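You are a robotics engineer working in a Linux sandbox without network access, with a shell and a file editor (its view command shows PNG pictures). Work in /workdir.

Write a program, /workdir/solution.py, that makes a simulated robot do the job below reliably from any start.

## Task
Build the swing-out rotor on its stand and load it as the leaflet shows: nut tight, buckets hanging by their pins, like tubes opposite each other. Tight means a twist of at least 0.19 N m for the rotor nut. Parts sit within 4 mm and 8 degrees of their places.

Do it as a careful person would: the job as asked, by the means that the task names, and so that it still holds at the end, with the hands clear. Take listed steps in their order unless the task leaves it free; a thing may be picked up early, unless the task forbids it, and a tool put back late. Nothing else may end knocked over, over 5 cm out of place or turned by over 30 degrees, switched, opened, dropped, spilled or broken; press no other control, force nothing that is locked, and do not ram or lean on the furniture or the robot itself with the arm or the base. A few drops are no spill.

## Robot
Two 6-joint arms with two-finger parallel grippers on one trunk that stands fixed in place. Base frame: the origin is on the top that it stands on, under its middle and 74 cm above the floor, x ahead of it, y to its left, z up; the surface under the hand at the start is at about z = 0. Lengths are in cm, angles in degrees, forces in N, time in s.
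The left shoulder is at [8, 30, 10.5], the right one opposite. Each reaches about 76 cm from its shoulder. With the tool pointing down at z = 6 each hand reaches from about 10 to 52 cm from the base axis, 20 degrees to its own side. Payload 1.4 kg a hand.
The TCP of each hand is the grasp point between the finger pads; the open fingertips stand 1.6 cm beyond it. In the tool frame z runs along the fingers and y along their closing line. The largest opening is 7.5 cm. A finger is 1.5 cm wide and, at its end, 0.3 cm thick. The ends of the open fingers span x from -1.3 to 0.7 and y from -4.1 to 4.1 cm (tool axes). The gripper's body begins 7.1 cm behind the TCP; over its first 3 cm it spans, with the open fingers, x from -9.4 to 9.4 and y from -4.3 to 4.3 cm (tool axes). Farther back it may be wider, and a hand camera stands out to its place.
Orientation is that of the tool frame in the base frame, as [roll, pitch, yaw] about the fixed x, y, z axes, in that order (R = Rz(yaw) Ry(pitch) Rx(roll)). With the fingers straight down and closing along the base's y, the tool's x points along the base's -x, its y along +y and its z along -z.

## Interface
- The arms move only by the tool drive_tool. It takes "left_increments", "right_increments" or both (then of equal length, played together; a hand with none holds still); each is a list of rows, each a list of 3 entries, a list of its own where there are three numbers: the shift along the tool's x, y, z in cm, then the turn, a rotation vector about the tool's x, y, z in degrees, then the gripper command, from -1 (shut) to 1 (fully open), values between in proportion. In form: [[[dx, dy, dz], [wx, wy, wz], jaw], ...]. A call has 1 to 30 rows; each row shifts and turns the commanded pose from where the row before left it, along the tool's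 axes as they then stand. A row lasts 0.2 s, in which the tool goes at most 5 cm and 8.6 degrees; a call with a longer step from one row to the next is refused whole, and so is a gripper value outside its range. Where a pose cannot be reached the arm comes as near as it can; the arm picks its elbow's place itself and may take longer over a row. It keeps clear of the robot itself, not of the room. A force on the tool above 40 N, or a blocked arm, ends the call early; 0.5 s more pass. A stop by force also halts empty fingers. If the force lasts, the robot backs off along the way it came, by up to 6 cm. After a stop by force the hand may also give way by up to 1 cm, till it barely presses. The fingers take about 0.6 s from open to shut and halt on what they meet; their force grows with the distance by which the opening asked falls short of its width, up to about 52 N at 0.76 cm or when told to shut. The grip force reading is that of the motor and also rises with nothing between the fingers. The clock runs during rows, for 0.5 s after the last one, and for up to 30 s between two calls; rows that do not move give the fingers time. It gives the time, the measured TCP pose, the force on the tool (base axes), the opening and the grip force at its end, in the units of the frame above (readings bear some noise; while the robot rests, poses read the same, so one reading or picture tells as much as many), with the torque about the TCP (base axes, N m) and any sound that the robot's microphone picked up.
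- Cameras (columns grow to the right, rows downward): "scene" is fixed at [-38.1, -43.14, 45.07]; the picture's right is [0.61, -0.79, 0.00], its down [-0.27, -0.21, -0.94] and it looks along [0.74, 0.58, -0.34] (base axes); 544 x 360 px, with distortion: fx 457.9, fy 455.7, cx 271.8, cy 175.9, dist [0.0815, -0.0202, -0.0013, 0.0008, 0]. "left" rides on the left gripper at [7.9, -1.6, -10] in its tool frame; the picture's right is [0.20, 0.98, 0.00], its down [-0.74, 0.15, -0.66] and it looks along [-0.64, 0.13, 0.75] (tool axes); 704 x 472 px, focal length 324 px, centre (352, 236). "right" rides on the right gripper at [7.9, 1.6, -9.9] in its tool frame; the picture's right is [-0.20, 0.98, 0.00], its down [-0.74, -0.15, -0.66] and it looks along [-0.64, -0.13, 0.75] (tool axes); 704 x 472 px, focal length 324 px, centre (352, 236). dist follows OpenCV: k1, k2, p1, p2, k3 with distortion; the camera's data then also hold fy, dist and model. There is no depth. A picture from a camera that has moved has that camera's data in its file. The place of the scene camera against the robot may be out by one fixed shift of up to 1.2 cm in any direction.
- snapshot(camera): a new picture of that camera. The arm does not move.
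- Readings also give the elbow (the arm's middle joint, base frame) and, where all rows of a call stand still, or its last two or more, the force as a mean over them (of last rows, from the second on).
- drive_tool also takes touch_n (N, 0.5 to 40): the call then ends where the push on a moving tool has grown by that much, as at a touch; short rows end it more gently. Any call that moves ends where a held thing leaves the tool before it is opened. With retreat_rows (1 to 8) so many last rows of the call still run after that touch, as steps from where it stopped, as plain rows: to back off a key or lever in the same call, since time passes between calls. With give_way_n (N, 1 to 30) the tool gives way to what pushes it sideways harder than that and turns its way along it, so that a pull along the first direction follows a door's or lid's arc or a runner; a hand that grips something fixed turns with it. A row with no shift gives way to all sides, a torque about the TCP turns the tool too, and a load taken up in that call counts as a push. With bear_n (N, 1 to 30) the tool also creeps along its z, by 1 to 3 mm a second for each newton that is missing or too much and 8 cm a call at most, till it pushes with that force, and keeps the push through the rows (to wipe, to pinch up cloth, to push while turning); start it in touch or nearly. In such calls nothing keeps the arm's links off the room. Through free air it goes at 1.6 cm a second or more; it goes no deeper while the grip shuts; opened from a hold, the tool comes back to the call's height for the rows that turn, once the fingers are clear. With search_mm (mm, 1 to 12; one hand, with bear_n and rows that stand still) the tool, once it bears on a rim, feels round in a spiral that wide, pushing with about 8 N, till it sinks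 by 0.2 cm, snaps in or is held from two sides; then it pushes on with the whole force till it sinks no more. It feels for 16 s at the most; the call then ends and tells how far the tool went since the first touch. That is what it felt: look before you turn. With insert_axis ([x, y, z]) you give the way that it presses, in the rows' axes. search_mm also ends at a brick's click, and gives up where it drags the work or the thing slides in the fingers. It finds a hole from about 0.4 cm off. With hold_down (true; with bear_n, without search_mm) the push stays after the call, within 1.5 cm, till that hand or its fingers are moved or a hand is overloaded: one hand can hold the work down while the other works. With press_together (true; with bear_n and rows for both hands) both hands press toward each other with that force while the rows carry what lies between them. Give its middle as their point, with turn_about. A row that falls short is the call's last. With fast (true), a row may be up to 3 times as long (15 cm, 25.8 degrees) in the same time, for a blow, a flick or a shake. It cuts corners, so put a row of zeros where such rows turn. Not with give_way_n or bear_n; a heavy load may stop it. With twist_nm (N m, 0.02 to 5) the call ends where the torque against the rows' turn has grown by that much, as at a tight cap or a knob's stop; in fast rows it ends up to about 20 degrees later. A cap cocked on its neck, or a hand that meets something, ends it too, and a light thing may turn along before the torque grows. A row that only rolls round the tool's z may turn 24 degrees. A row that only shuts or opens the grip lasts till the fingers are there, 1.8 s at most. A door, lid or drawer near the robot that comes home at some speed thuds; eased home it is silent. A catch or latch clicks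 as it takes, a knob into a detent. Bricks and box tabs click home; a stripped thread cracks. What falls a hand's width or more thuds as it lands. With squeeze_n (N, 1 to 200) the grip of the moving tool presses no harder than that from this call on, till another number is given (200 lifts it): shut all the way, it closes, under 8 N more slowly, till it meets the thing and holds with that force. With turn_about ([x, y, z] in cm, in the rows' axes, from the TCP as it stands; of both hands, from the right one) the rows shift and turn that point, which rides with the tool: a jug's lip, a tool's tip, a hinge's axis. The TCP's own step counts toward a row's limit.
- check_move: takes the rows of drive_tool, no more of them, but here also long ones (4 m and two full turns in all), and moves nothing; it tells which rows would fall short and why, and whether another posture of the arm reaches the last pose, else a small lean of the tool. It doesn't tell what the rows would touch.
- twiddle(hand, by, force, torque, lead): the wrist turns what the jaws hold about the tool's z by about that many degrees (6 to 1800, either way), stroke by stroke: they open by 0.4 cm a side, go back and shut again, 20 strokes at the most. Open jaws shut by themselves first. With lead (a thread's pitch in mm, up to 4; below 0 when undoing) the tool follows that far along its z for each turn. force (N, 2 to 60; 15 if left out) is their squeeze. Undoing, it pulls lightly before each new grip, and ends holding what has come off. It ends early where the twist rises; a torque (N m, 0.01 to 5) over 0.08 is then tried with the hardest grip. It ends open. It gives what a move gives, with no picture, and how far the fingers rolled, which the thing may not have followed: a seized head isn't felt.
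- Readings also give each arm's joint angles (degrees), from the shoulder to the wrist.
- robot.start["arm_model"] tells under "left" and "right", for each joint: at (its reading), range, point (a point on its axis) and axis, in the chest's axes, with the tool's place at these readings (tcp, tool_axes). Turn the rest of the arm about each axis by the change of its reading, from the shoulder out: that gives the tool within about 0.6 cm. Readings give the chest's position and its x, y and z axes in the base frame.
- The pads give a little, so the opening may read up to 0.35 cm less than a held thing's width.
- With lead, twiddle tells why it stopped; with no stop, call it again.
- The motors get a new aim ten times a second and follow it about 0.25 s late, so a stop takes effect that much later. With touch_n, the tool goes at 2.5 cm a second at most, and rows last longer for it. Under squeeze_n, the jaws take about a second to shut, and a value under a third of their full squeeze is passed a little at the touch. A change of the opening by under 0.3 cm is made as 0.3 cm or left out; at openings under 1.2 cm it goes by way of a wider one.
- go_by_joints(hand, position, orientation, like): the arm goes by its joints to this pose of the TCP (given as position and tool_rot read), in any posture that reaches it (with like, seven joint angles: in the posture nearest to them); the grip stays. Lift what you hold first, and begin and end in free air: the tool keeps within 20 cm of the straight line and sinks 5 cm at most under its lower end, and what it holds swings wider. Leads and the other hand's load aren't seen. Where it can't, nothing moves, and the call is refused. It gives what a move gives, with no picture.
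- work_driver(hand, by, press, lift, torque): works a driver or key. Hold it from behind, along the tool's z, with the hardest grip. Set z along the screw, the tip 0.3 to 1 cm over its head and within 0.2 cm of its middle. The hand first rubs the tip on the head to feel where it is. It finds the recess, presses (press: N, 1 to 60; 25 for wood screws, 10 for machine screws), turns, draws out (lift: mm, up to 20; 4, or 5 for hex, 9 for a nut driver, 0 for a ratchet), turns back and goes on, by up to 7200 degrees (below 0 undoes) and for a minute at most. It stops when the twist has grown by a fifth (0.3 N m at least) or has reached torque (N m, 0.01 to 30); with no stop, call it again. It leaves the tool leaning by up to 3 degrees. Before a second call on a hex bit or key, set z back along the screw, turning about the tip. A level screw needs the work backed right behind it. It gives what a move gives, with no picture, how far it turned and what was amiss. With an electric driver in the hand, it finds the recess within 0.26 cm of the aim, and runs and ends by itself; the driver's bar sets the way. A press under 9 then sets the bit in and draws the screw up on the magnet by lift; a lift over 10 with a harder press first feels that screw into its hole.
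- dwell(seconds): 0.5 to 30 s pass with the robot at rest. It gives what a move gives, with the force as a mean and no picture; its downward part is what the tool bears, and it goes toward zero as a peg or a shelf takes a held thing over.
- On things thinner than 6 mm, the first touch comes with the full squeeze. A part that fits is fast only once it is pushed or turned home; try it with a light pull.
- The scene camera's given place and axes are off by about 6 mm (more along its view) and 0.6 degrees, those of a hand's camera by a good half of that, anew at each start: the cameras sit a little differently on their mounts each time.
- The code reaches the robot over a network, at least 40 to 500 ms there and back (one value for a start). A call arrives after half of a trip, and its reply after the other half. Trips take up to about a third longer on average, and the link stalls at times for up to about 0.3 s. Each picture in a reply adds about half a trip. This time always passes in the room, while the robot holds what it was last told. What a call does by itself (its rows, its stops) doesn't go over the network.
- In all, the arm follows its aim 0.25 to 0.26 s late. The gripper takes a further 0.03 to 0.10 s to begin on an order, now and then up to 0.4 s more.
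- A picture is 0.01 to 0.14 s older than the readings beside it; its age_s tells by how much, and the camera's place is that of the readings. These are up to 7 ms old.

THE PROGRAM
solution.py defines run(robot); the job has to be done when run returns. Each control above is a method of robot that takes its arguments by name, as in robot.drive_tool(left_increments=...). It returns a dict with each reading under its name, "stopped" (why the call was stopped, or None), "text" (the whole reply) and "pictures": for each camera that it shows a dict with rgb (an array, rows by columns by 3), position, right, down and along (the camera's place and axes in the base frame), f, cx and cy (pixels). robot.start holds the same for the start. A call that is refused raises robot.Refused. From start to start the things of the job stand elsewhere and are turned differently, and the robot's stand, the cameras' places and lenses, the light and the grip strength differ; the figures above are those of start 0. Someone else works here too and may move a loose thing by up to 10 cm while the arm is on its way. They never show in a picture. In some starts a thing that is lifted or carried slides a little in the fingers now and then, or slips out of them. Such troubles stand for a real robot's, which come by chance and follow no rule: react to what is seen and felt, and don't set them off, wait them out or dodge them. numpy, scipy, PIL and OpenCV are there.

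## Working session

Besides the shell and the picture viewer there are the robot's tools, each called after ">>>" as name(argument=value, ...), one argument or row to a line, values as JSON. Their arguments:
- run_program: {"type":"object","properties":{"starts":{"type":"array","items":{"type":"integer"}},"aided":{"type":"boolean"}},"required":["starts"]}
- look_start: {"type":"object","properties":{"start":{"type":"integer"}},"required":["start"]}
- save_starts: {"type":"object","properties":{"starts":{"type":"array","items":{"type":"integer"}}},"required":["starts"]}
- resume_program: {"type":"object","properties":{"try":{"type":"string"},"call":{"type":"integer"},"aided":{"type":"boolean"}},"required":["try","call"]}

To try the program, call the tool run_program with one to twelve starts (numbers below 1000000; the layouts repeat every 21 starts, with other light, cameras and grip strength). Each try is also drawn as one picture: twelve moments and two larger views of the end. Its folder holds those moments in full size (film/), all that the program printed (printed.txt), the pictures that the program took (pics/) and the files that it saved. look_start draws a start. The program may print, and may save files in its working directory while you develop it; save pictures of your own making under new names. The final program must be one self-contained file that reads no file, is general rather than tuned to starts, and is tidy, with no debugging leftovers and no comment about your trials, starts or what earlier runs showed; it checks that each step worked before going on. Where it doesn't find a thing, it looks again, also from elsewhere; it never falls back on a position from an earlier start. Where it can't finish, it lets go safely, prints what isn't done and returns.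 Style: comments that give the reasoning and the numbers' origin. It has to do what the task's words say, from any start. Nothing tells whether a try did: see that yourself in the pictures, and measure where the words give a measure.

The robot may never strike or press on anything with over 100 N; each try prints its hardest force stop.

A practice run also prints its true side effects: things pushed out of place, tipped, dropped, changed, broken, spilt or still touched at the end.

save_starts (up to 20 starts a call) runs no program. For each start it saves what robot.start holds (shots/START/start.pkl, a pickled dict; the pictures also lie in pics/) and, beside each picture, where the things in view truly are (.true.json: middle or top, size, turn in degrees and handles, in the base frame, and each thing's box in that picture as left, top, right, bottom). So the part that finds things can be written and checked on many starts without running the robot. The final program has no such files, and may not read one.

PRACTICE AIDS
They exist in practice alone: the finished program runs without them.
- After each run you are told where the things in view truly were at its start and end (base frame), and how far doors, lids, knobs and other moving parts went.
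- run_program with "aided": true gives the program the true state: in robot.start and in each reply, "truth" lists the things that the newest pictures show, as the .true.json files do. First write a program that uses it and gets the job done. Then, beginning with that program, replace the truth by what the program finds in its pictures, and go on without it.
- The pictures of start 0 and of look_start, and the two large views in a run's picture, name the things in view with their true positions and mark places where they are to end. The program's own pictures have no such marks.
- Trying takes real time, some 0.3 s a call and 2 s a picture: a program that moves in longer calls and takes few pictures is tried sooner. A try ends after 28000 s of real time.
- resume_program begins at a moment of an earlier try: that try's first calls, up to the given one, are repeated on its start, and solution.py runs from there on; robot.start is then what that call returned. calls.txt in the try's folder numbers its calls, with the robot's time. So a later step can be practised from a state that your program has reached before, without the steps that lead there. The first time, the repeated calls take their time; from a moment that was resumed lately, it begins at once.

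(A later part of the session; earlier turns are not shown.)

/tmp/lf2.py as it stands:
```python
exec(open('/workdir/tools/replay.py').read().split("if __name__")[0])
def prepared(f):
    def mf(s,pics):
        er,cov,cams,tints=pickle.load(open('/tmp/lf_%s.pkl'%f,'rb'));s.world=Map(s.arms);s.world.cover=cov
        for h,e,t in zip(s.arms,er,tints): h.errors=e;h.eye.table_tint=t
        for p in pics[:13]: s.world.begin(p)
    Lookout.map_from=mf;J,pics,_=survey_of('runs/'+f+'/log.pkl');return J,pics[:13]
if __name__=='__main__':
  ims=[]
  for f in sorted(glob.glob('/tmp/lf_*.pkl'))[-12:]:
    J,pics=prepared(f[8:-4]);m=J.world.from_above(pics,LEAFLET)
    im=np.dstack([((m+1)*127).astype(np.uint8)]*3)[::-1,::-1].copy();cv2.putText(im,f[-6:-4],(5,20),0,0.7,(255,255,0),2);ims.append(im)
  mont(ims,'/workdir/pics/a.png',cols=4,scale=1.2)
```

```bash
cd /workdir && ls && ls src tools && wc -l src/*.py && cat src/f_map.py
```

```text
old
pics
runs
shots
solution.py
src
start0
tools
src:
a_base.py
b_shapes.py
c_picture.py
e_kin.py
f_map.py
g_arm.py
h_plan.py
i_look.py
j_job.py
kin0.py
vis0.py

tools:
alllay.py
at.sh
bl.py
boxpose.py
build.py
cases.pkl
cases.py
chk.py
dims.json
dims.py
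ed.py
env.py
fing.py
foot.py
heldseq.py
last.sh
lay.json
layouts.py
mont.py
old.py
replay.py
res.sh
show.py
sim.py
simall.sh
slip.sh
sliplist.py
slipshow.py
sliptest.py
smoke.py
st.py
sum.sh
sv.py
t_cal.py
t_map.py
t_plan.py
tab
   149 src/a_base.py
   252 src/b_shapes.py
   269 src/c_picture.py
    60 src/e_kin.py
   429 src/f_map.py
   138 src/g_arm.py
   200 src/h_plan.py
   221 src/i_look.py
   654 src/j_job.py
    31 src/kin0.py
    75 src/vis0.py
  2478 total
# ---------------------------------------------------------------------------- the map

# A fit counts if half of its edges are found and its chi-square against the map is not too high.
LEAST_QUALITY, MOST_SURPRISE = 0.5, 22


def spread(shift, turn):
    """A covariance from standard deviations of the shift and the turn (each one or three)."""
    return np.diag(np.r_[np.broadcast_to(shift, 3), np.broadcast_to(turn, 3)] ** 2.0)


class Hand:
    """Where a hand truly is, given what its motors read."""

    # Standard deviations of the errors: the six joints' zeros, the sag of three joints at 30 cm
    # of overhang, the arm's foot, the tool, and a rest that holds only near the last picture.
    ERRORS = np.r_[0.6, 0.6, 0.6, 2.4, 2.0, 2.4, [0.35] * 3, 2.0, 2.0, 1.0, 0.4, 0.9, 0.3,
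                   [0.15] * 3, [0.5] * 3, [0.08] * 3, [0.2] * 3]

    def __init__(self, start, side):
        self.side, self.linkage = side, Linkage(start, side)
        self.read = self.anchor = self.home = self.pose_in(start)
        self.eye = Eye(start["pictures"][side], self.read)
        self.errors = np.zeros(len(self.ERRORS))
        self.slot = self.rest = None  # where its errors are in the map's filter

    def pose_in(self, reply):
        axes = Rotation.from_euler("xyz", reply[self.side + "_tool_rot"], degrees=True)
        return pose(reply[self.side + "_position"], axes.as_matrix())

    def nearness(self, reads):
        """From 1 at the posture of the last picture to 0 far from it."""
        apart = (norm(reads[..., :3, 3] - self.anchor[:3, 3])
                 + 0.3 * norm(rotvec(reads @ inv(self.anchor))))
        return np.exp(-apart / 25)

    def effects(self, reads):
        """For each reading, the step about the TCP that each of the errors makes."""
        _, points, axes = self.linkage.solve(reads)
        tcp = reads[:, None, :3, 3]
        joints = np.concatenate([np.radians(np.cross(axes, tcp - points)), axes], 2)
        overhang = (np.cross(axes[:, 1:4], tcp - points[:, 1:4]) @ EZ)[..., None] / 30
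        joints = np.concatenate([joints, joints[:, 1:4] * overhang], 1).transpose(0, 2, 1)
        return np.concatenate([joints, lever(tcp[:, 0] - self.linkage.base), in_axes(reads),
                               self.nearness(reads)[:, None, None] * np.eye(6)], 2)

    def true(self, read=None):
        read = self.read if read is None else read
        return nudged(read, self.effects(read[None])[0] @ self.errors, read[:3, 3])

    def to_read(self, tools, rounds=3):
        """What the motors will read when the tool truly has these poses."""
        reads = tools
        for _ in range(rounds):
            steps = self.effects(reads) @ self.errors
            reads = pose(tools[:, :3, 3] - steps[:, :3], rot(-steps[:, 3:]) @ tools[:, :3, :3])
        return reads


class Thing:
    """A part in the map. Its pose is given in its parent: a hand, another thing, or the room."""

    def __init__(self, shape, local, slot):
        self.shape, self.local, self.slot, self.parent = shape, local, slot, None
        self.turn_known = shape.period == 0 or shape in (ROTOR, LEAFLET)
        self.merit = 0.0  # rises with each picture that shows it, falls with each that should
        self.homes = []  # where it stood before it was taken, if it did stand
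        self.seat = None  # where it was put
        self.checked = False  # whether it was seen to sit there
        self.failed = []  # the hands and tool poses with which it gave trouble

    @property
    def frame(self):
        if self.parent is None:
            return self.local
        return (self.parent.true() if isinstance(self.parent, Hand) else self.parent.frame) @ self.local

    @property
    def place(self):
        return self.frame[:3, 3]

    @property
    def landmark(self):
        return carry(self.frame, self.shape.landmark)

    def distance(self, spots):
        """How far sideways these spots are from its lower part."""
        points = spots * (1, 1, 0) + (self.place[2] + 0.8) * EZ
        return self.shape.distance(carry(inv(self.frame), points))

    @property
    def bearers(self):
        """The things that it rests on, from the nearest down."""
        return [self.parent, *self.parent.bearers] if isinstance(self.parent, Thing) else []


def resting(shape, frame, shift, height=0.02):
    """The covariance of a part that stands or lies free, given its doubt sideways and in height."""
    lean = 5 * height
    if shape in TUBES and not lies(frame):  # it leans in its rack
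        height, lean = height + 0.06, 1.5
    to_own = lever(-1 * lies(frame) * shape.middle) @ in_axes(frame).T
    return to_own @ spread((shift, shift, height), (lean, lean, min(12 * shift, 20))) @ to_own.T


def play_of(shape):
    """How a part can shift and turn in its seat."""
    if shape is BUCKET:  # it swings about its pins, and slides a little along them
        return (lever(-PIN_HEIGHT * EZ) @ spread((0.04, 0.08, 0.03), (0.3, 2.0, 1.0))
                @ lever(-PIN_HEIGHT * EZ).T)
    return spread((0.06, 0.06, 0.03), {ROTOR: (0.15, 0.15, 2.0), NUT: 0.3}.get(shape, 0.8))


class Map:
    """One Kalman filter over the hands' errors and the things' poses (each in its own axes)."""

    def __init__(self, hands):
        self.hands, self.things = hands, []
        self.table = None  # from -1 to 1 for each spot, whether the bare table was seen there
        self.wall = None  # a pose on the table's far edge, with its y into the wall
        self.cover = np.zeros((0, 0))
        self.random = np.random.default_rng(0)
        for hand in hands:
            hand.slot, hand.errors = self.allot(np.diag(hand.ERRORS ** 2)), 0 * hand.ERRORS
            hand.rest = slice(hand.slot.stop - 6, hand.slot.stop)
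        for hand in hands:  # at the start pose they turn the tool, but hardly shift the TCP
            rows = np.zeros((6, len(self.cover)))
            rows[:, hand.slot] = hand.effects(hand.home[None])[0]
            self.update(rows, np.diag([1, 1, 1, 0, 0, 0]) / 0.35 ** 2, np.zeros(6))

    def allot(self, covariance):
        slot = slice(len(self.cover), len(self.cover) + len(covariance))
        self.cover = np.pad(self.cover, (0, len(covariance)))
        self.cover[slot, slot] = covariance
        return slot

    def add(self, shape, frame, covariance):
        self.things.append(Thing(shape, frame, self.allot(covariance)))
        return self.things[-1]

    def of(self, *shapes):
        return [thing for thing in self.things if thing.shape in shapes]

    def put(self, thing, parent, local, covariance):
        """Gives a thing a new pose, and forgets what was known of the old one."""
        thing.parent, thing.local = parent, local
        self.cover[thing.slot] = self.cover[:, thing.slot] = 0
        self.cover[thing.slot, thing.slot] = covariance

    def loosen(self, thing, covariance):
        self.cover[thing.slot, thing.slot] += covariance

    def rows(self, node, pivot):
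        """The step about the pivot that each unknown makes a hand or a thing take."""
        rows = np.zeros((6, len(self.cover)))
        while isinstance(node, Thing):
            frame = node.frame
            rows[:, node.slot] = lever(pivot - frame[:3, 3]) @ in_axes(frame)
            node = node.parent
        if node:
            rows[:, node.slot] = lever(pivot - node.true()[:3, 3]) @ node.effects(node.read[None])[0]
        return rows

    def update(self, rows, info, pull):
        gain = self.cover @ rows.T @ inv(np.eye(6) + info @ rows @ self.cover @ rows.T)
        change = gain @ pull
        self.cover -= gain @ info @ rows @ self.cover
        self.cover = (self.cover + self.cover.T) / 2
        for hand in self.hands:
            hand.errors = hand.errors + change[hand.slot]
        for thing in self.things:
            step = change[thing.slot]
            thing.local = thing.local @ pose(step[:3], rot(step[3:]))

    def begin(self, picture):
        """Takes the hand to a picture's posture, where its passing error is partly a new one."""
        hand = picture.hand
        hand.read = picture.read
        kept = min(hand.nearness(hand.read), 0.97)
        hand.errors[-6:] *= kept
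        self.cover[hand.rest] *= kept
        self.cover[:, hand.rest] *= kept
        self.cover[hand.rest, hand.rest] += (1 - kept ** 2) * np.diag(hand.ERRORS[-6:] ** 2)
        hand.anchor = hand.read
        picture.camera = hand.true() @ hand.eye.mount
        picture.mask_hand()
        picture.expose()

    def in_front(self, picture, thing):
        """The shapes and poses of the things that may hide part of this one."""
        def cone(shape, frame):
            way = carry(frame, shape.middle) - picture.camera[:3, 3]
            size = math.hypot(shape.radius + 1, shape.height / 2)
            return unit(way), math.asin(min(size / norm(way), 1))

        way, width = cone(thing.shape, thing.frame)
        others = [(other.shape, other.frame) for other in self.things if other is not thing]
        if thing.shape in TUBES and not thing.parent and not lies(thing.frame):
            others.append((RACK, thing.frame))  # it hides the tip, even before it is in the map
        return [other for other in others for other_way, other_width in [cone(*other)]
                if math.acos(np.clip(way @ other_way, -1, 1)) < width + other_width]

    def try_fit(self, picture, things, doubt, restarts=0):
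        """The best fit of things as one body, about the first one's landmark.

        It is softened by its systematic errors; for several things, by their play as well.
        """
        shape, frame, pivot = things[0].shape, things[0].frame, things[0].landmark
        way = pivot - picture.camera[:3, 3]
        # Outlines look up to 0.15 pixels too wide or narrow, and sizes are known to 0.3 per cent.
        size = 1.3 if shape in TUBES else shape.radius + shape.height / 3
        scale = 0.003 + 0.15 * norm(way) / picture.focal / size
        bias = spread(0.006 + 0.0005 * norm(way), 25 * scale) * (30 if shape is LEAFLET else 1)
        bias[:3, :3] += np.outer(way, way) * scale ** 2
        bias += spread(0.05, 0.25) * (len(things) > 1)
        parts = [(thing.shape, thing.frame, self.in_front(picture, thing), thing.turn_known)
                 for thing in things]
        fit = start = None
        for attempt in range(restarts + 1):
            new = picture.fit(parts, pivot, doubt + bias, start)
            if new and (new.share > 0.25 or new.count > 50) and (not fit or new.merit > fit.merit):
                fit = new
            # Later restarts go on from the best fit, along the ways that it fixes least.
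            if fit and attempt >= restarts / 2:
                scatter = inv(inv(doubt + bias) + fit.info / 600)
                start = self.random.multivariate_normal(fit.step, (scatter + scatter.T) / 2)
            elif restarts:
                start = self.random.multivariate_normal(np.zeros(6), doubt)
        if fit is None:
            return None
        soften = inv(np.eye(6) + fit.info @ bias)
        return fit._replace(info=soften @ fit.info, pull=soften @ fit.pull)

    def measure(self, picture, things, slot=None, slacks=(), thorough=False):
        """Looks for things where the map has them: True, False, or None if they are out of view.

        The unknowns of the slot may have jumped since the last picture, by the first of the slacks
        or by more of them together. That is believed where it explains the picture clearly better.
        """
        def good(fit):
            return fit and fit.quality > LEAST_QUALITY and fit.surprise < MOST_SURPRISE

        hand, pivot = picture.hand, things[0].landmark
        rows = self.rows(things[0], pivot) - self.rows(hand, pivot)
        doubt = rows @ self.cover @ rows.T
        fit, jump = self.try_fit(picture, things, doubt), None
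        for slack in itertools.accumulate(slacks):
            if thorough or (fit and not (good(fit) and fit.quality > 0.72)):
                loose = self.try_fit(picture, things, doubt + rows[:, slot] @ slack @ rows[:, slot].T,
                                     24 * thorough)
                if good(loose) and not (good(fit) and loose.merit < fit.merit + 0.08):
                    fit, jump = loose, slack
        if not good(fit):
            return False if fit and fit.share > 0.5 else None
        if jump is not None:
            self.cover[slot, slot] += jump
        if jump is not None or len(things) == 1:  # else they are measured one by one anyway
            self.update(rows, fit.info, fit.pull)
            picture.camera = hand.true() @ hand.eye.mount
        return True

    def turn(self, picture, thing):
        """Finds the turn of the stand's shaft or of a bucket's pins afresh, from near by."""
        near = norm(thing.place - picture.camera[:3, 3]) < (24 if thing.turn_known else 33)
        covered = thing.seat or any(rotor.parent is thing for rotor in self.of(ROTOR))
        if thing.shape not in (STAND, BUCKET) or covered or not near or lies(thing.frame):
            return
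        turn = picture.find_turn(thing.shape, thing.frame, self.in_front(picture, thing))
        if turn is None or (thing.turn_known and abs(wrap(turn, thing.shape.period)) < 4):
            return
        twist = upright((0, 0, 0), wrap(turn, thing.shape.period))
        change = np.eye(len(self.cover))
        change[thing.slot, thing.slot] = in_axes(twist).T
        self.cover = change @ self.cover @ change.T
        self.loosen(thing, spread(0, (0, 0, 3)))
        thing.local, thing.turn_known = thing.local @ twist, True
        for child in self.things:
            if child.parent is thing:
                child.local = inv(twist) @ child.local
        self.measure(picture, [thing])

    def in_view(self, picture, farthest):
        """The things ahead of the camera, those that look largest first."""
        found = []
        for thing in self.things:
            distance = norm(thing.landmark - picture.camera[:3, 3])
            rim = picture.focal * thing.shape.radius / distance
            off_centre = abs(picture.project(thing.landmark) - picture.centre)
            if thing.shape.colour and distance < farthest and all(off_centre < picture.size / 2 + rim):
                found.append((-rim * (thing.shape is not LEAFLET), len(found), thing))
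        return [thing for *_, thing in sorted(found)]

    def candidates(self, picture, shape):
        """Poses at which a part's colour shows as it would if the part rested there."""
        eye, spots = picture.camera[:3, 3], TABLE_GRID + shape.level * EZ
        spots = spots[norm(TABLE_GRID - eye) < 30 + 9 * shape.radius + 3 * shape.height]
        spots = spots[(abs(picture.project(spots + shape.landmark - shape.middle) - picture.centre)
                       < picture.size / 2).all(1)]
        core = ring(2.9, 1.2, 6) if shape is ROTOR else shape.inside[::len(shape.inside) // 5]
        core = (core - shape.middle) * (len(shape.axes) == 1)
        tint = pick_pixels(picture.colour(shape), picture.project(spots[:, None] + core), beyond=0)
        spots = spots[(tint > 0.5).mean(1) > (0.8 if shape is ROTOR else 0.4)]
        if shape is ROTOR or len(shape.axes) > 1:  # costly to try in all turns: skip wide areas
            around = picture.project(spots[:, None] + ring(max(9.2, shape.height / 2), 0, 12))
            spots = spots[(pick_pixels(picture.colour(shape), around) > 0.5).mean(1) < 0.4]
        spots = spots[~self.taken(shape, spots)]
        if not len(spots):
            return
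        axes = shape.axes[:, None]
        ahead = heading(np.arange(0, 90, 6.0))[:, None] if shape is ROTOR else spots - eye
        side = unit(np.cross(axes, ahead))
        frames = pose(spots - shape.height / 2 * axes,
                      np.stack(np.broadcast_arrays(np.cross(side, axes), side, axes), -1))
        frames = frames.reshape(-1, 4, 4)
        middles = carry(frames, [shape.middle])[:, 0]
        matches = np.nan_to_num(picture.colour_match(shape, frames))
        for _ in range(shape.count + 5):
            best = matches.argmax()
            if matches[best] < 0.4:
                return
            close = norm(middles - middles[best]) < max(2, shape.radius)
            shift = pose(middles[close & (matches > matches[best] - 0.04)].mean(0) - middles[best])
            matches[close] = 0
            yield shift @ frames[best]
            if lies(frames[best]):  # the colour hardly tells head from foot
                yield shift @ frames[best - len(frames) // 2]

    def discover(self, picture, shape, fallen=False):
        """Adds the parts of one kind that stand in view, or lie there, and are not in the map."""
        def fit_at(frame, restarts):
            pivot = carry(frame, shape.landmark)
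            rows, own = self.rows(picture.hand, pivot), lever(pivot - frame[:3, 3]) @ in_axes(frame)
            doubt = rows @ self.cover @ rows.T + own @ resting(shape, frame, 0.6) @ own.T
            fit = self.try_fit(picture, [Thing(shape, frame, None)], doubt, restarts)
            good = fit and fit.share > 0.5 and fit.surprise < MOST_SURPRISE
            return good and fit.quality > LEAST_QUALITY + 0.1 * lies(frame) and fit, pivot

        hits, found = [], []
        for look in [shape, shape.fallen] if fallen and shape.fallen else [shape]:
            for frame in self.candidates(picture, look):
                fit, pivot = fit_at(frame, 4 * lies(frame))
                fitted = nudged(frame, fit.step, pivot) if fit else frame
                match = picture.colour_match(look, fitted[None])[0]
                if fit and fit.quality + match > 1.25:
                    hits.append((fit.merit, fit.quality * match, frame, carry(fitted, look.landmark)))
        for _, merit, frame, spot in sorted(hits, key=lambda hit: -hit[0]):
            if self.taken(shape, spot[None], merit)[0]:
                continue
            fit, pivot = fit_at(frame, 8)  # anew, as each find tells a little about the camera too
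            if fit and not self.taken(shape, (pivot + fit.step[:3])[None], merit)[0]:
                found.append(self.add(shape, frame, resting(shape, frame, 5)))
                found[-1].merit = merit
                self.update(self.rows(found[-1], pivot) - self.rows(picture.hand, pivot),
                            fit.info, fit.pull)
                picture.camera = picture.hand.true() @ picture.hand.eye.mount
        return found

    def taken(self, shape, spots, merit=1.0):
        """Whether the map has a like part over these spots, or another that is surer."""
        taken = np.zeros(len(spots), bool)
        for thing in self.things:
            sure = thing.merit >= merit or thing.shape.name in (shape.name, LEAFLET.name)
            if sure and thing.parent is None:
                taken |= thing.distance(spots) < 0.7 + 0.4 * min(shape.radius, 6)
        return taken

    def find_again(self, picture, stand):
        """Shifts the stand, with all on it, to where the picture shows it, if it does."""
        things = self.things
        self.things = [thing for thing in things if stand not in (thing, *thing.bearers)]
        found, self.things = self.discover(picture, STAND), things
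        if found:
            frame = upright(found[0].place, yaw_of(stand.frame))
            self.put(stand, None, frame, resting(STAND, frame, 0.4, 0.1))

    @staticmethod
    def from_above(pictures, shape):
        """For each spot of the table, from -1 to 1, how often it has the shape's colour."""
        votes, voters = np.zeros((2, len(TABLE_GRID)))
        for picture in pictures:
            tint = pick_pixels(picture.colour(shape), picture.project(TABLE_GRID),
                               cv2.INTER_NEAREST, beyond=math.nan)
            votes += np.nan_to_num(2 * tint - 1)
            voters += np.isfinite(tint)
        return np.float32(votes / (voters + 0.2)).reshape(len(TABLE_X), -1)

    def find_leaflet(self, pictures):
        """Finds the leaflet: seen from above it is paper-coloured, and hides the table from all."""
        def mean(image, area):
            return cv2.filter2D(image, -1, np.float32(area / area.sum())).ravel()

        def agreement(frame):
            """How well its edges show; a wrong place matches the lower one at most."""
            leaflet, to_base = Thing(LEAFLET, frame, None), lever(LEAFLET.landmark) @ in_axes(frame)
            fits = [self.try_fit(each, [leaflet], to_base @ doubt @ to_base.T) for each in pictures]
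            return sum((fit.merit - 0.4) * fit.share for fit in fits if fit)

        doubt = spread((1.5, 0.7, 0.1), (0.5, 0.2, 2))
        paper = self.from_above(pictures, LEAFLET)
        hidden = np.clip(-2.5 * self.from_above(pictures, TABLE) - 1.3, -1, 1)
        around = np.moveaxis(np.mgrid[-27:27.1:0.5, -27:27.1:0.5], 0, -1)
        yaws, merits, frames = np.arange(-180, 0, 2.0), [], []
        for yaw in yaws:
            x, y = np.moveaxis(around @ rot(yaw * EZ)[:2, :2], -1, 0)
            under = (abs(x) < 21) & (y > -9.65) & (y < 0)
            rim = (abs(x) < 24) & (y > -12) & (y < -5) & ~under
            faces_robot = unit(TABLE_GRID) @ heading(yaw + 90) > 0.6
            merits.append(faces_robot * (mean(hidden, under & (y < -7)) + mean(paper, under)
                                         - mean(hidden + paper, rim)))
        merits = np.array(merits)
        for _ in range(6):
            yaw, spot = np.unravel_index(merits.argmax(), merits.shape)
            frames.append(upright(TABLE_GRID[spot], yaws[yaw]))
            merits[np.ix_(abs(yaws - yaws[yaw]) < 20, norm(TABLE_GRID - TABLE_GRID[spot]) < 12)] = 0
        frame = max(frames, key=agreement)
        if agreement(frame) > 0:
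            self.add(LEAFLET, frame, doubt)

    def find_wall(self):
        """The table ends at a wall behind the leaflet, where the view from above changes colour."""
        bins, best = np.arange(0, 36, 0.5), 0.0
        for leaflet, yaw in itertools.product(self.of(LEAFLET), range(-14, 15)):
            frame = upright(leaflet.place, yaw_of(leaflet.frame) + yaw)
            along, back, _ = carry(inv(frame), TABLE_GRID).T
            beside = abs(along) > LEAFLET.radius
            strips = np.histogram(back[beside], bins, weights=self.table.ravel()[beside])[0]
            steps = np.convolve(strips, np.repeat((-1, 1), 4), "valid")
            if steps.max() > best:
                best, self.wall = steps.max(), frame @ pose(bins[steps.argmax() + 4] * EY)
```

```bash
cd /workdir && cat /tmp/lf4.py; echo ------; cat /tmp/lf3.py; echo -----; cat /tmp/sv2.py
```

```text
exec(open('/tmp/lf2.py').read().split("if __name__=='__main__':\n  ims")[0])
import builtins
def max(*a,key=None):
    if key and key.__name__=='agreement': print(np.round([key(f) for f in a[0]],1),end='')
    return builtins.max(*a,key=key)
for f in sorted(glob.glob('/tmp/lf_*.pkl'))[int(sys.argv[1])::2]:
    k=f[8:-4];J,pics=prepared(k);print(k[-7:],end='');J.world.find_leaflet(pics)
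    d=pickle.load(open('tools/tab/tab%d.pkl'%(int(k.split('start')[1])%21),'rb'));lf=[t for t in d[list(d)[1]] if t[0]=='leaflet'][0][1]
    print([(carry(inv(lf),t.place)[:2].round(1).tolist(),round(yaw_of(t.frame)-yaw_of(lf))) for t in J.world.things])
------
import os
exec(open('/tmp/lf2.py').read().split("if __name__=='__main__':\n  ims")[0])
if not os.path.exists('/tmp/lfmaps.pkl'):
    D={}
    for f in sorted(glob.glob('/tmp/lf_*.pkl')):
        J,pics=prepared(f[8:-4]);D[f[8:-4]]=(J.world.from_above(pics,LEAFLET),J.world.from_above(pics,TABLE))
    pickle.dump(D,open('/tmp/lfmaps.pkl','wb'))
D=pickle.load(open('/tmp/lfmaps.pkl','rb'))
around=np.moveaxis(np.mgrid[-27:27.1:0.5,-27:27.1:0.5],0,-1)
for k,(paper,table) in D.items():
    M=[];yaws=np.arange(-180,0,2.0)
    hidden=np.clip(-table*2.5-1.3,-1,1)
    for yaw in yaws:
        x,y=np.moveaxis(around@rot(yaw*EZ)[:2,:2],-1,0)
        def mean(im,strip): return cv2.filter2D(im,-1,np.float32(strip/strip.sum()),borderType=cv2.BORDER_REPLICATE).ravel()
        under=(abs(x)<21)&(y>-9.65)&(y<0)
        rim=(abs(x)<24)&(y>-12)&(y<-5)&~under
        m=mean(hidden,under&(y<-7))-mean(hidden,rim)+(mean(paper,under)-mean(paper,rim))
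        M.append(m*(unit(TABLE_GRID)@heading(yaw+90)>0.5))
    M=np.array(M);i,j=np.unravel_index(M.argmax(),M.shape)
    far=(norm(TABLE_GRID-TABLE_GRID[j])>12)[None]|(abs(yaws-yaws[i])>25)[:,None]
    d=pickle.load(open('tools/tab/tab%d.pkl'%(int(k.split('start')[1])%21),'rb'));lf=[t for t in d[list(d)[1]] if t[0]=='leaflet'][0][1]
    print(k[-7:],'%.2f rival %.2f'%(M.max(),M[far].max()),carry(inv(lf),TABLE_GRID[j])[:2].round(1),round(yaws[i]-yaw_of(lf)),end=' | ')
-----
exec(open('/workdir/tools/replay.py').read().split("if __name__")[0])
_l=Lookout.learn_errors;S=[]
def l(s,p): r=_l(s,p);S.append(round(r));return r
Lookout.learn_errors=l
for f in sys.argv[1:]:
    S.clear();t0=time.time();J,pics,th=survey_of(f+'/log.pkl');w=J.world.wall
    print(f[-11:],S,round(sum(t.merit for t in J.world.things)),[s.name for s in J.missing()],'leaf'*(not J.world.of(LEAFLET)),w is not None and '%.0f %.1f'%(yaw_of(w),w[:3,3]@w[:3,1]),'%.0fs'%(time.time()-t0),flush=True)
```

```bash
cd /workdir && cat src/a_base.py src/b_shapes.py
```

```text
"""Builds the swing-out rotor on its stand and loads it.

The leaflet's order: collar, rotor, washer, nut (tight), four buckets, four sleeves, four tubes
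with like tubes opposite each other.

The arms' readings are some degrees off, and the fits are a fraction of a millimetre wide, so all
is measured by the hand cameras: models of the parts are fitted to the edges in each picture, and
one Kalman filter keeps the places of the parts together with the errors of both arms. A held part
and its seat are measured in the same picture, where most of what is left of those errors cancels.

Lengths are in cm and angles in degrees. A pose is a 4 x 4 matrix in the base frame; a part's own
frame has its origin in the middle of its underside.
"""
import collections
import contextlib
import itertools
import math

import cv2
import numpy as np
from scipy.spatial.transform import Rotation

EYE3 = np.eye(3)
EX, EY, EZ = EYE3
inv = np.linalg.inv


def norm(v):
    return np.sqrt(np.einsum("...i,...i", v, v))


def unit(v):
    return v / (norm(v)[..., None] + 1e-12)


def wrap(angle, period=360.0):
    return (angle + period / 2) % period - period / 2


def rot(vector):
    """The matrix of a rotation vector."""
    return Rotation.from_rotvec(vector, degrees=True).as_matrix()


def rotvec(matrix):
    return Rotation.from_matrix(matrix[..., :3, :3]).as_rotvec(degrees=True)


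def pose(place=(0, 0, 0), axes=EYE3):
    place, axes = np.asarray(place, float), np.asarray(axes, float)
    out = np.zeros(np.broadcast_shapes(place.shape[:-1], axes.shape[:-2]) + (4, 4))
    out[..., :3, :3], out[..., :3, 3], out[..., 3, 3] = axes, place, 1
    return out


def upright(place, yaw=0.0):
    return pose(place, rot(yaw * EZ))


def raised(frame, height):
    return pose(np.multiply.outer(height, EZ)) @ frame


def about(point, vector):
    """The motion that turns by a rotation vector about a point."""
    turn = rot(vector)
    return pose(point - turn @ point, turn)


def carry(frame, points):
    """Points given in a frame (or in each of several), in the frame's parent."""
    points = np.asarray(points, float)
    if frame.ndim == 2:
        return points @ frame[:3, :3].T + frame[:3, 3]
    return points @ frame[:, :3, :3].transpose(0, 2, 1) + frame[:, None, :3, 3]


def nudged(frame, step, pivot):
    """A pose shifted by step[:3] and turned by step[3:] about the pivot."""
    return pose(step[:3]) @ about(pivot, step[3:]) @ frame


def step_between(old, new, pivot):
    """The step that nudged() needs to get from one pose to the other."""
    motion = new @ inv(old)
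    return np.r_[carry(motion, pivot) - pivot, rotvec(motion)]


def lever(arm):
    """Turns a step about one point into the same step about a point that lies `arm` from it."""
    out = np.tile(np.eye(6), (*np.shape(arm)[:-1], 1, 1))
    out[..., :3, 3:] = np.radians(np.cross(np.asarray(arm)[..., None, :], EYE3))
    return out


def in_axes(frame):
    """Turns a step in a frame's own axes into the same step in its parent's axes."""
    out = np.zeros((*frame.shape[:-2], 6, 6))
    out[..., :3, :3] = out[..., 3:, 3:] = frame[..., :3, :3]
    return out


def between(old, new, shift=3.0, turn=6.0):
    """Poses on the straight way to a new one, at most this shift and turn apart."""
    step = step_between(old, new, old[:3, 3])
    count = int(max(norm(step[:3]) / shift, norm(step[3:]) / turn)) + 1
    return [nudged(old, step * (k + 1) / count, old[:3, 3]) for k in range(count)]


def yaw_of(frame):
    return math.degrees(math.atan2(frame[1, 0], frame[0, 0]))


def tilt_of(frame):
    return math.degrees(math.acos(np.clip(frame[2, 2], -1, 1)))


def lies(frame):
    return frame[2, 2] < 0.5


def heading(yaw):
    yaw = np.radians(yaw)
    return np.stack([np.cos(yaw), np.sin(yaw), 0 * yaw], -1)


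def hand_axes(yaw, pitch):
    """Tool axes with a level closing line and the fingers `pitch` ahead of straight down."""
    yaw, pitch = np.broadcast_arrays(yaw, np.radians(pitch))
    ahead, sin, cos = heading(yaw), np.sin(pitch)[..., None], np.cos(pitch)[..., None]
    return np.stack([-cos * ahead - sin * EZ, heading(yaw + 90), sin * ahead - cos * EZ], -1)


def hand_angles(frame):
    """Yaw and pitch of a tool pose, as hand_axes() takes them."""
    yaw = math.degrees(math.atan2(-frame[0, 1], frame[1, 1]))
    return yaw, math.degrees(math.atan2(frame[:3, 2] @ heading(yaw), -frame[2, 2]))


class Stuck(Exception):
    """The job cannot be finished."""


class Trouble(Exception):
    """A step did not work; it may be tried again."""


class NoWay(Trouble):
    """A move could not be planned, so nothing has moved."""
# ---------------------------------------------------------------------------- the parts' shapes
# The sizes were measured in close-up pictures of the parts.

def ring(radius, z, count, start=0.0, sweep=360.0):
    return radius * heading(start + sweep * (np.arange(count) + 0.5) / count) + z * EZ


def corners(half_x, half_y, z):
    return [(x * half_x, y * half_y, z) for x, y in ((1, 1), (-1, 1), (-1, -1), (1, -1), (1, 1))]


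def slab(start, way, low, high):
    """Where a ray enters and leaves the space between two parallel planes."""
    way = np.where(abs(way) < 1e-9, 1e-9, way)
    a, b = (low - start) / way, (high - start) / way
    return np.minimum(a, b), np.maximum(a, b)


class Shape:
    """A kind of part: its edges, the solids that hide what lies behind it, and its colour."""

    def __init__(self, name, count, radius, height, colour=None, period=0.0, spacing=0.1):
        self.name, self.count, self.radius, self.height = name, count, radius, height
        self.colour = colour  # ranges of log(R/G), log(B/G) and log(G), against the table's
        self.period = period  # the turn after which it looks the same again; 0 if it is round
        self.spacing = spacing
        self.middle = self.landmark = height / 2 * EZ  # the landmark is what pictures fix best
        self.fixed = np.zeros((0, 7))  # point, tangent, and 1 for an edge that shows the turn
        self.walls, self.drums, self.boxes = [], np.zeros((0, 3)), np.zeros((0, 2, 3))
        self.inside = self.outside = None
        self.axes, self.level = EZ[None], height / 2  # its axis and its middle's height, at rest
        self.fallen = None

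    def circle(self, radius, z, frame=np.eye(4), keyed=False):
        points = ring(radius, 0, int(2 * math.pi * radius / self.spacing))
        tangents = unit(np.cross(EZ, points)) @ frame[:3, :3].T
        self.fixed = np.r_[self.fixed, np.c_[carry(frame, points + z * EZ), tangents,
                                             np.full(len(points), keyed)]]
        return self

    def samples(self, a, b, keyed):
        count = max(2, int(norm(b - a) / self.spacing))
        return np.c_[a + np.outer((np.arange(count) + 0.5) / count, b - a),
                     np.tile([*unit(b - a), keyed], (count, 1))]

    def path(self, points, yaw=0.0):
        points = carry(upright((0, 0, 0), yaw), points)
        self.fixed = np.vstack([self.fixed, *(self.samples(a, b, True)
                                              for a, b in zip(points, points[1:]))])
        return self

    def solid(self, radius, low, high):
        """A round part whose edges are too faint or hidden to be measured."""
        self.drums = np.r_[self.drums, [(radius, low, high)]]
        return self

    def wall(self, radii, heights, frame=np.eye(4), keyed=False):
        """A round wall or a cone, from one radius and height to another."""
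        self.walls.append((np.broadcast_to(radii, 2), np.array(heights), frame, keyed))
        return self

    def drum(self, radius, low, high, rims=(True, True)):
        self.wall(radius, (low, high))
        for z in itertools.compress((low, high), rims):
            self.circle(radius, z)
        return self.solid(radius, low, high)

    def box(self, low, high, yaw=0.0):
        ends = carry(upright((0, 0, 0), yaw), [low, high])
        self.boxes = np.r_[self.boxes, [[ends.min(0), ends.max(0)]]]
        return self

    def probes(self, inside, foot, head, bottom=0.0):
        """Points that show its colour and points that do not, for a view along its own x."""
        sides = [(0, s * (r + 0.55), z) for s in (1, -1)
                 for r, z in np.linspace((foot, bottom), (head, self.height), 5)]
        self.inside = np.vstack([ring(r, z, 8) for r, z in inside])
        self.outside = np.r_[sides, ring(head + 0.7, self.height, 5, -75, 150),
                             ring(foot + 0.7, bottom, 5, 105, 150)]
        return self

    def topples(self, foot, head, inside, colour=None):
        """Tells how it looks when it has fallen over and lies on two rims, each (radius, height)."""
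        incline = (head[0] - foot[0]) / (head[1] - foot[1])
        fallen = self.fallen = Shape(self.name, 0, self.radius, self.height, colour or self.colour)
        fallen.probes(inside, foot[0], head[0])
        fallen.outside = np.r_[fallen.outside[:10], np.outer((-2.5, self.height + 2.5), EZ)]
        fallen.axes = unit(ring(1, incline, 36))
        fallen.level = foot[0] + incline * (self.height / 2 - foot[1])
        return self

    def edges(self, eye):
        """The fixed edges, and the outlines of the round walls as seen from the eye."""
        found = [self.fixed]
        for radii, heights, frame, keyed in self.walls:
            x, y, z = carry(inv(frame), eye)
            at_eye = radii[0] + (z - heights[0]) * (radii[1] - radii[0]) / (heights[1] - heights[0])
            if math.hypot(x, y) > abs(at_eye):
                graze = math.acos(at_eye / math.hypot(x, y))
                for side in heading(np.degrees(math.atan2(y, x) + np.r_[graze, -graze])):
                    ends = np.outer(radii, side) + np.outer(heights, EZ)
                    found.append(self.samples(*carry(frame, ends), keyed))
        return np.vstack(found)

    def hides(self, points, eye, margin):
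        """Which points its solids, grown by the margin, hide from the eye."""
        way = eye - points
        radius, low, high = self.drums.T[:, :, None]
        a = (way[:, :2] ** 2).sum(1) + 1e-12
        b = (points[:, :2] * way[:, :2]).sum(1)
        root = b * b - a * ((points[:, :2] ** 2).sum(1) - (radius + margin) ** 2)
        half = np.sqrt(np.maximum(root, 0))
        enter, leave = slab(points[:, 2], way[:, 2], low - margin, high + margin)
        hidden = (np.maximum(np.maximum(enter, (-b - half) / a), 0)
                  < np.minimum(np.minimum(leave, (half - b) / a), 1)).any(0)
        enter, leave = slab(points, way, self.boxes[:, :1] - margin, self.boxes[:, 1:] + margin)
        return hidden | (np.maximum(enter.max(2), 0) < np.minimum(leave.min(2), 1)).any(0)

    def distance(self, points):
        """How far points in its own frame are from its solids."""
        radius, low, high = self.drums.T[:, :, None]
        beyond = np.stack([norm(points[:, :2]) - radius,
                           np.maximum(low - points[:, 2], points[:, 2] - high)], -1)
        past = np.maximum(self.boxes[:, :1] - points, points - self.boxes[:, 1:])
        return np.r_[norm(np.maximum(beyond, 0)), norm(np.maximum(past, 0))].min(0)


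SHOULDER, SHAFT_TOP, STUD_TOP = 6.6, 10.25, 12.5  # heights on the stand
FORK_RADIUS, FORK_FLOOR, PIN_HEIGHT, PIN_RADIUS = 6.36, 0.45, 5.8, 0.3
TUBE_FOOT = 0.6  # the height of a tube's tip in the rack
PALE = ((0.018, 0.09), (0.0, 0.09))  # bare metal is neutral, and the table a little green


def make_stand():
    stand = Shape("stand", 1, 6.2, STUD_TOP, ((-0.14, 0.05), (0.05, 0.24), (-1.6, -0.5)), 90)
    stand.drum(6.2, 0, 1.2).circle(5.8, 1.62).drum(1.28, 2.9, SHOULDER + 0.05, (False, True))
    stand.solid(5.8, 0, 1.6).solid(1.7, 0, 2.3)
    stand.drum(0.375, SHAFT_TOP, STUD_TOP - 0.1, (False, False)).circle(0.3, STUD_TOP)
    stand.box((-0.67, -0.67, SHOULDER), (0.67, 0.67, SHAFT_TOP))
    for yaw in range(0, 360, 90):
        stand.path([(0.67, 0.67, SHOULDER + 0.05), (0.67, 0.67, SHAFT_TOP)], yaw)
        for z in (SHOULDER + 0.05, SHAFT_TOP):
            stand.path([(0.67, -0.67, z), (0.67, 0.67, z)], yaw)
    stand.inside = np.r_[ring(5.7, 1.2, 16), ring(3, 1.6, 8), ring(0.7, 5.5, 4)]
    stand.outside = np.r_[ring(6.8, 1.4, 6, 20, 70), ring(6.8, 1.4, 6, -90, 70),
                          ring(6.8, 0, 12, 90, 180)]
    return stand


def make_rotor():
    rotor = Shape("rotor", 1, 8.2, 2.6, (*PALE, (-0.55, 0.35)), 90, 0.13)
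    rotor.drum(1.78, 1.2, 2.55, (False, False)).circle(1.72, 2.6)
    rotor.box((-3.6, -3.6, 0), (3.6, 3.6, 1.18))
    inside, outside = [], []
    for yaw in range(0, 360, 90):
        rotor.path([(0.725, -0.725, 2.6), (0.725, 0.725, 2.6)], yaw)
        rotor.path([(3.6, -1.9, 1.18), (3.6, 1.9, 1.18)], yaw)
        for y, (x0, x1) in itertools.product((2.455, -2.455), ((3.6, 5.89), (6.83, 7.7))):
            block = np.add(corners((x1 - x0) / 2, 0.358, 1.16), ((x0 + x1) / 2, y, 0))
            rotor.path(block if x0 > 4 else block[[2, 3, 0, 1]], yaw)
            rotor.box((x0, y - 0.35, 0), (x1, y + 0.35, 1.16), yaw)
        turn = upright((0, 0, 0), yaw)
        inside += [carry(turn, [(x, y, 0.8) for x in (2.6, 4.4, 5.4, 7.2) for y in (2.45, -2.45)])]
        outside += [carry(turn, [(5.2, 0, 0.6), (6.4, 0.9, 0.6), (6.4, -0.9, 0.6), (7.6, 0, 0.6),
                                 (4.5, 4.5, 0.6), (6.5, 4, 0.6), (6.5, -4, 0.6), (9, 2.45, 0.6)])]
    rotor.inside, rotor.outside = np.vstack(inside), np.vstack(outside)
    return rotor


def make_bucket():
    bucket = Shape("bucket", 4, 2.0, 8.0, ((-0.3, 0.3), (-0.3, 0.35), (-9, -0.8)), 180)
    bucket.drum(1.754, 0.1, 5.31, (True, False)).drum(2.0, 5.31, 8.0).circle(1.63, 8.0)
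    for side in (90, -90):
        pin = pose(PIN_HEIGHT * EZ, rot(side * EX))
        bucket.wall(0.29, (2.0, 2.9), pin, True).circle(0.29, 2.9, pin, True)
    bucket.box((-0.18, -2.85, PIN_HEIGHT - 0.18), (0.18, 2.85, PIN_HEIGHT + 0.18))
    inside = [(1.3, 0.7), (1.3, 3), (1.5, 5.5), (1.5, 7.7)]
    return bucket.probes(inside, 1.75, 2.0).topples((1.754, 0.1), (2.0, 5.31), inside)


def make_sleeve():
    sleeve = Shape("sleeve", 4, 1.8, 8.6, ((-0.9, -0.18), (0.3, 0.9), (-2, 0.3)))
    sleeve.drum(1.463, 0.2, 7.25, (False, False)).drum(1.8, 7.25, 8.6).circle(0.864, 8.6)
    inside = [(1.0, 1), (1.0, 3.5), (1.0, 6), (1.35, 8.5)]
    return sleeve.probes(inside, 1.46, 1.8).topples((1.463, 0.2), (1.8, 7.25), inside)


def make_tube(name, cap, cap_or_liquid):
    tube = Shape(name, 2, 1.1, 11.9, cap).drum(1.08, 10.69, 11.9).solid(0.745, 1.6, 10.69)
    # Either the clear wall (0.79) or the liquid in it (0.71) shows. The tip tells the tube's tilt.
    tube.wall((0.76, 0.79), (8.0, 10.69)).wall(0.75, (1.6, 4.0)).wall((0.24, 0.745), (0, 1.6))
    tube.landmark, tube.level = 11.3 * EZ, tube.level + TUBE_FOOT
    inside, liquid = [(0.85, 10.9), (0.85, 11.7)], [(0.4, 2), (0.4, 4), (0.4, 5.8)]
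    tube.topples((0.79, 1.6), (1.08, 10.69), liquid + inside, cap_or_liquid)
    return tube.probes(inside, 1.0, 1.0, bottom=10.7)


def make_leaflet():
    """An easel whose printed face looks along its own -y and leans back by 20 degrees."""
    leaflet = Shape("leaflet", 1, 23.0, 26.5, ((0.032, 0.13), (-0.06, 0.05), (-0.6, 0.7)), 360, 0.4)
    foot, top = np.array([0, -9.65, 0.05]), np.array([0, 0, 26.5])

    def face(across, up):
        return foot + up * (top - foot) + across * EX

    leaflet.path([face(-21, 0.7), face(-21, 0), face(21, 0), face(21, 0.7)])
    for up in np.arange(0.05, 1, 0.1):
        leaflet.box((-21, -9.65 * (1 - up) + 0.5, 0), (21, 9.65 * (1 - up), 26.5 * up))
    return leaflet


YELLOW, RED = ((0.1, 0.45), (-1.6, -0.4)), ((0.55, 1.7), (-0.45, 0.15))
STAND, ROTOR, LEAFLET = make_stand(), make_rotor(), make_leaflet()
BUCKET, SLEEVE = make_bucket(), make_sleeve()
COLLAR = Shape("collar", 1, 1.7, 1.2, (*YELLOW, (-1.5, 0.1))).drum(1.7, 0, 1.2).circle(1.12, 1.2)
COLLAR.probes([(1.4, 1.2), (1.4, 0.7)], 1.7, 1.7)
WASHER = Shape("washer", 1, 1.5, 0.8, (*PALE, (-0.3, 0.9))).drum(1.5, 0, 0.8).circle(0.42, 0.8)
WASHER.probes([(1.1, 0.8), (0.8, 0.8)], 1.5, 1.5)
NUT = Shape("nut", 1, 1.6, 1.8, (*RED, (-2.4, -0.7))).drum(1.56, 0.6, 1.8).circle(0.39, 1.8)
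NUT.solid(1.0, 0, 0.6).probes([(1.1, 1.8), (1.1, 0.9)], 1.6, 1.6, bottom=0.3)
RED_TUBE = make_tube("red tube", (*RED, (-1.8, -0.3)), ((0.2, 1.7), (-0.25, 0.2), (-1.8, -0.3)))
YELLOW_TUBE = make_tube("yellow tube", (*YELLOW, (-0.7, 0.7)),
                        ((0.1, 0.45), (-1.6, -0.22), (-0.7, 0.7)))
TUBES = (RED_TUBE, YELLOW_TUBE)
TABLE = Shape("table", 1, 0.0, 0.0, ((-0.04, 0.022), (-0.045, 0.035), (-0.7, 0.5)))
RACK = Shape("rack", 1, 9.5, 7.0).box((-9, -3.1, 0), (9, 3.1, 7))
PARTS = (STAND, SLEEVE, BUCKET, ROTOR, *TUBES, NUT, COLLAR, WASHER)

# How each part is held: its width there, the lowest height on it that the fingertips may reach
# (clear of the table, the rotor's plate, the fork or the bucket's rim), and the squeeze in N.
Grip = collections.namedtuple("Grip", "width floor squeeze")
GRIPS = {COLLAR: Grip(3.4, 0.18, 20), ROTOR: Grip(3.6, 1.38, 35), WASHER: Grip(3.0, 0.14, 20),
         NUT: Grip(3.2, 0.35, 20), BUCKET: Grip(4.0, 6.55, 25), SLEEVE: Grip(3.6, 7.45, 20),
         RED_TUBE: Grip(2.2, 10.3, 14), YELLOW_TUBE: Grip(2.2, 10.3, 14)}

# The fingers in the tool frame, as (x, distance outward from the pad, z).
OPEN = 7.5
FINGER_OUTLINE = np.array([(-3.377, 0, -2.3), (-0.724, 0, 1.392), (0.498, 0, 1.502),
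                           (0.65, 0.233, 1.431), (0.74, 0.668, -1.405), (0.851, 2.06, -5.0)])
FINGER_SOLIDS = (np.r_[FINGER_OUTLINE[:5], [(0.75, 0, -2.3)]],
                 np.r_[FINGER_OUTLINE[[0, 4, 5]], [(0.85, 2.45, -6.1), (0.75, 0, -6.8),
                                                   (-9, 0, -6.5), (-4, 2.45, -6.8)]],
                 np.array(list(itertools.product((-7.5, -1), (-4.9, 2.6), (-6.1, -7.5)))))


def on_fingers(points, gap):
    return [(points + gap / 2 * EY) * (1, side, 1) for side in (1, -1)]


FINGERS = Shape("fingers", 1, 8.0, 0.0, period=360)
FINGERS.path(on_fingers(FINGER_OUTLINE, OPEN)[0]).path(on_fingers(FINGER_OUTLINE, OPEN)[1])
```

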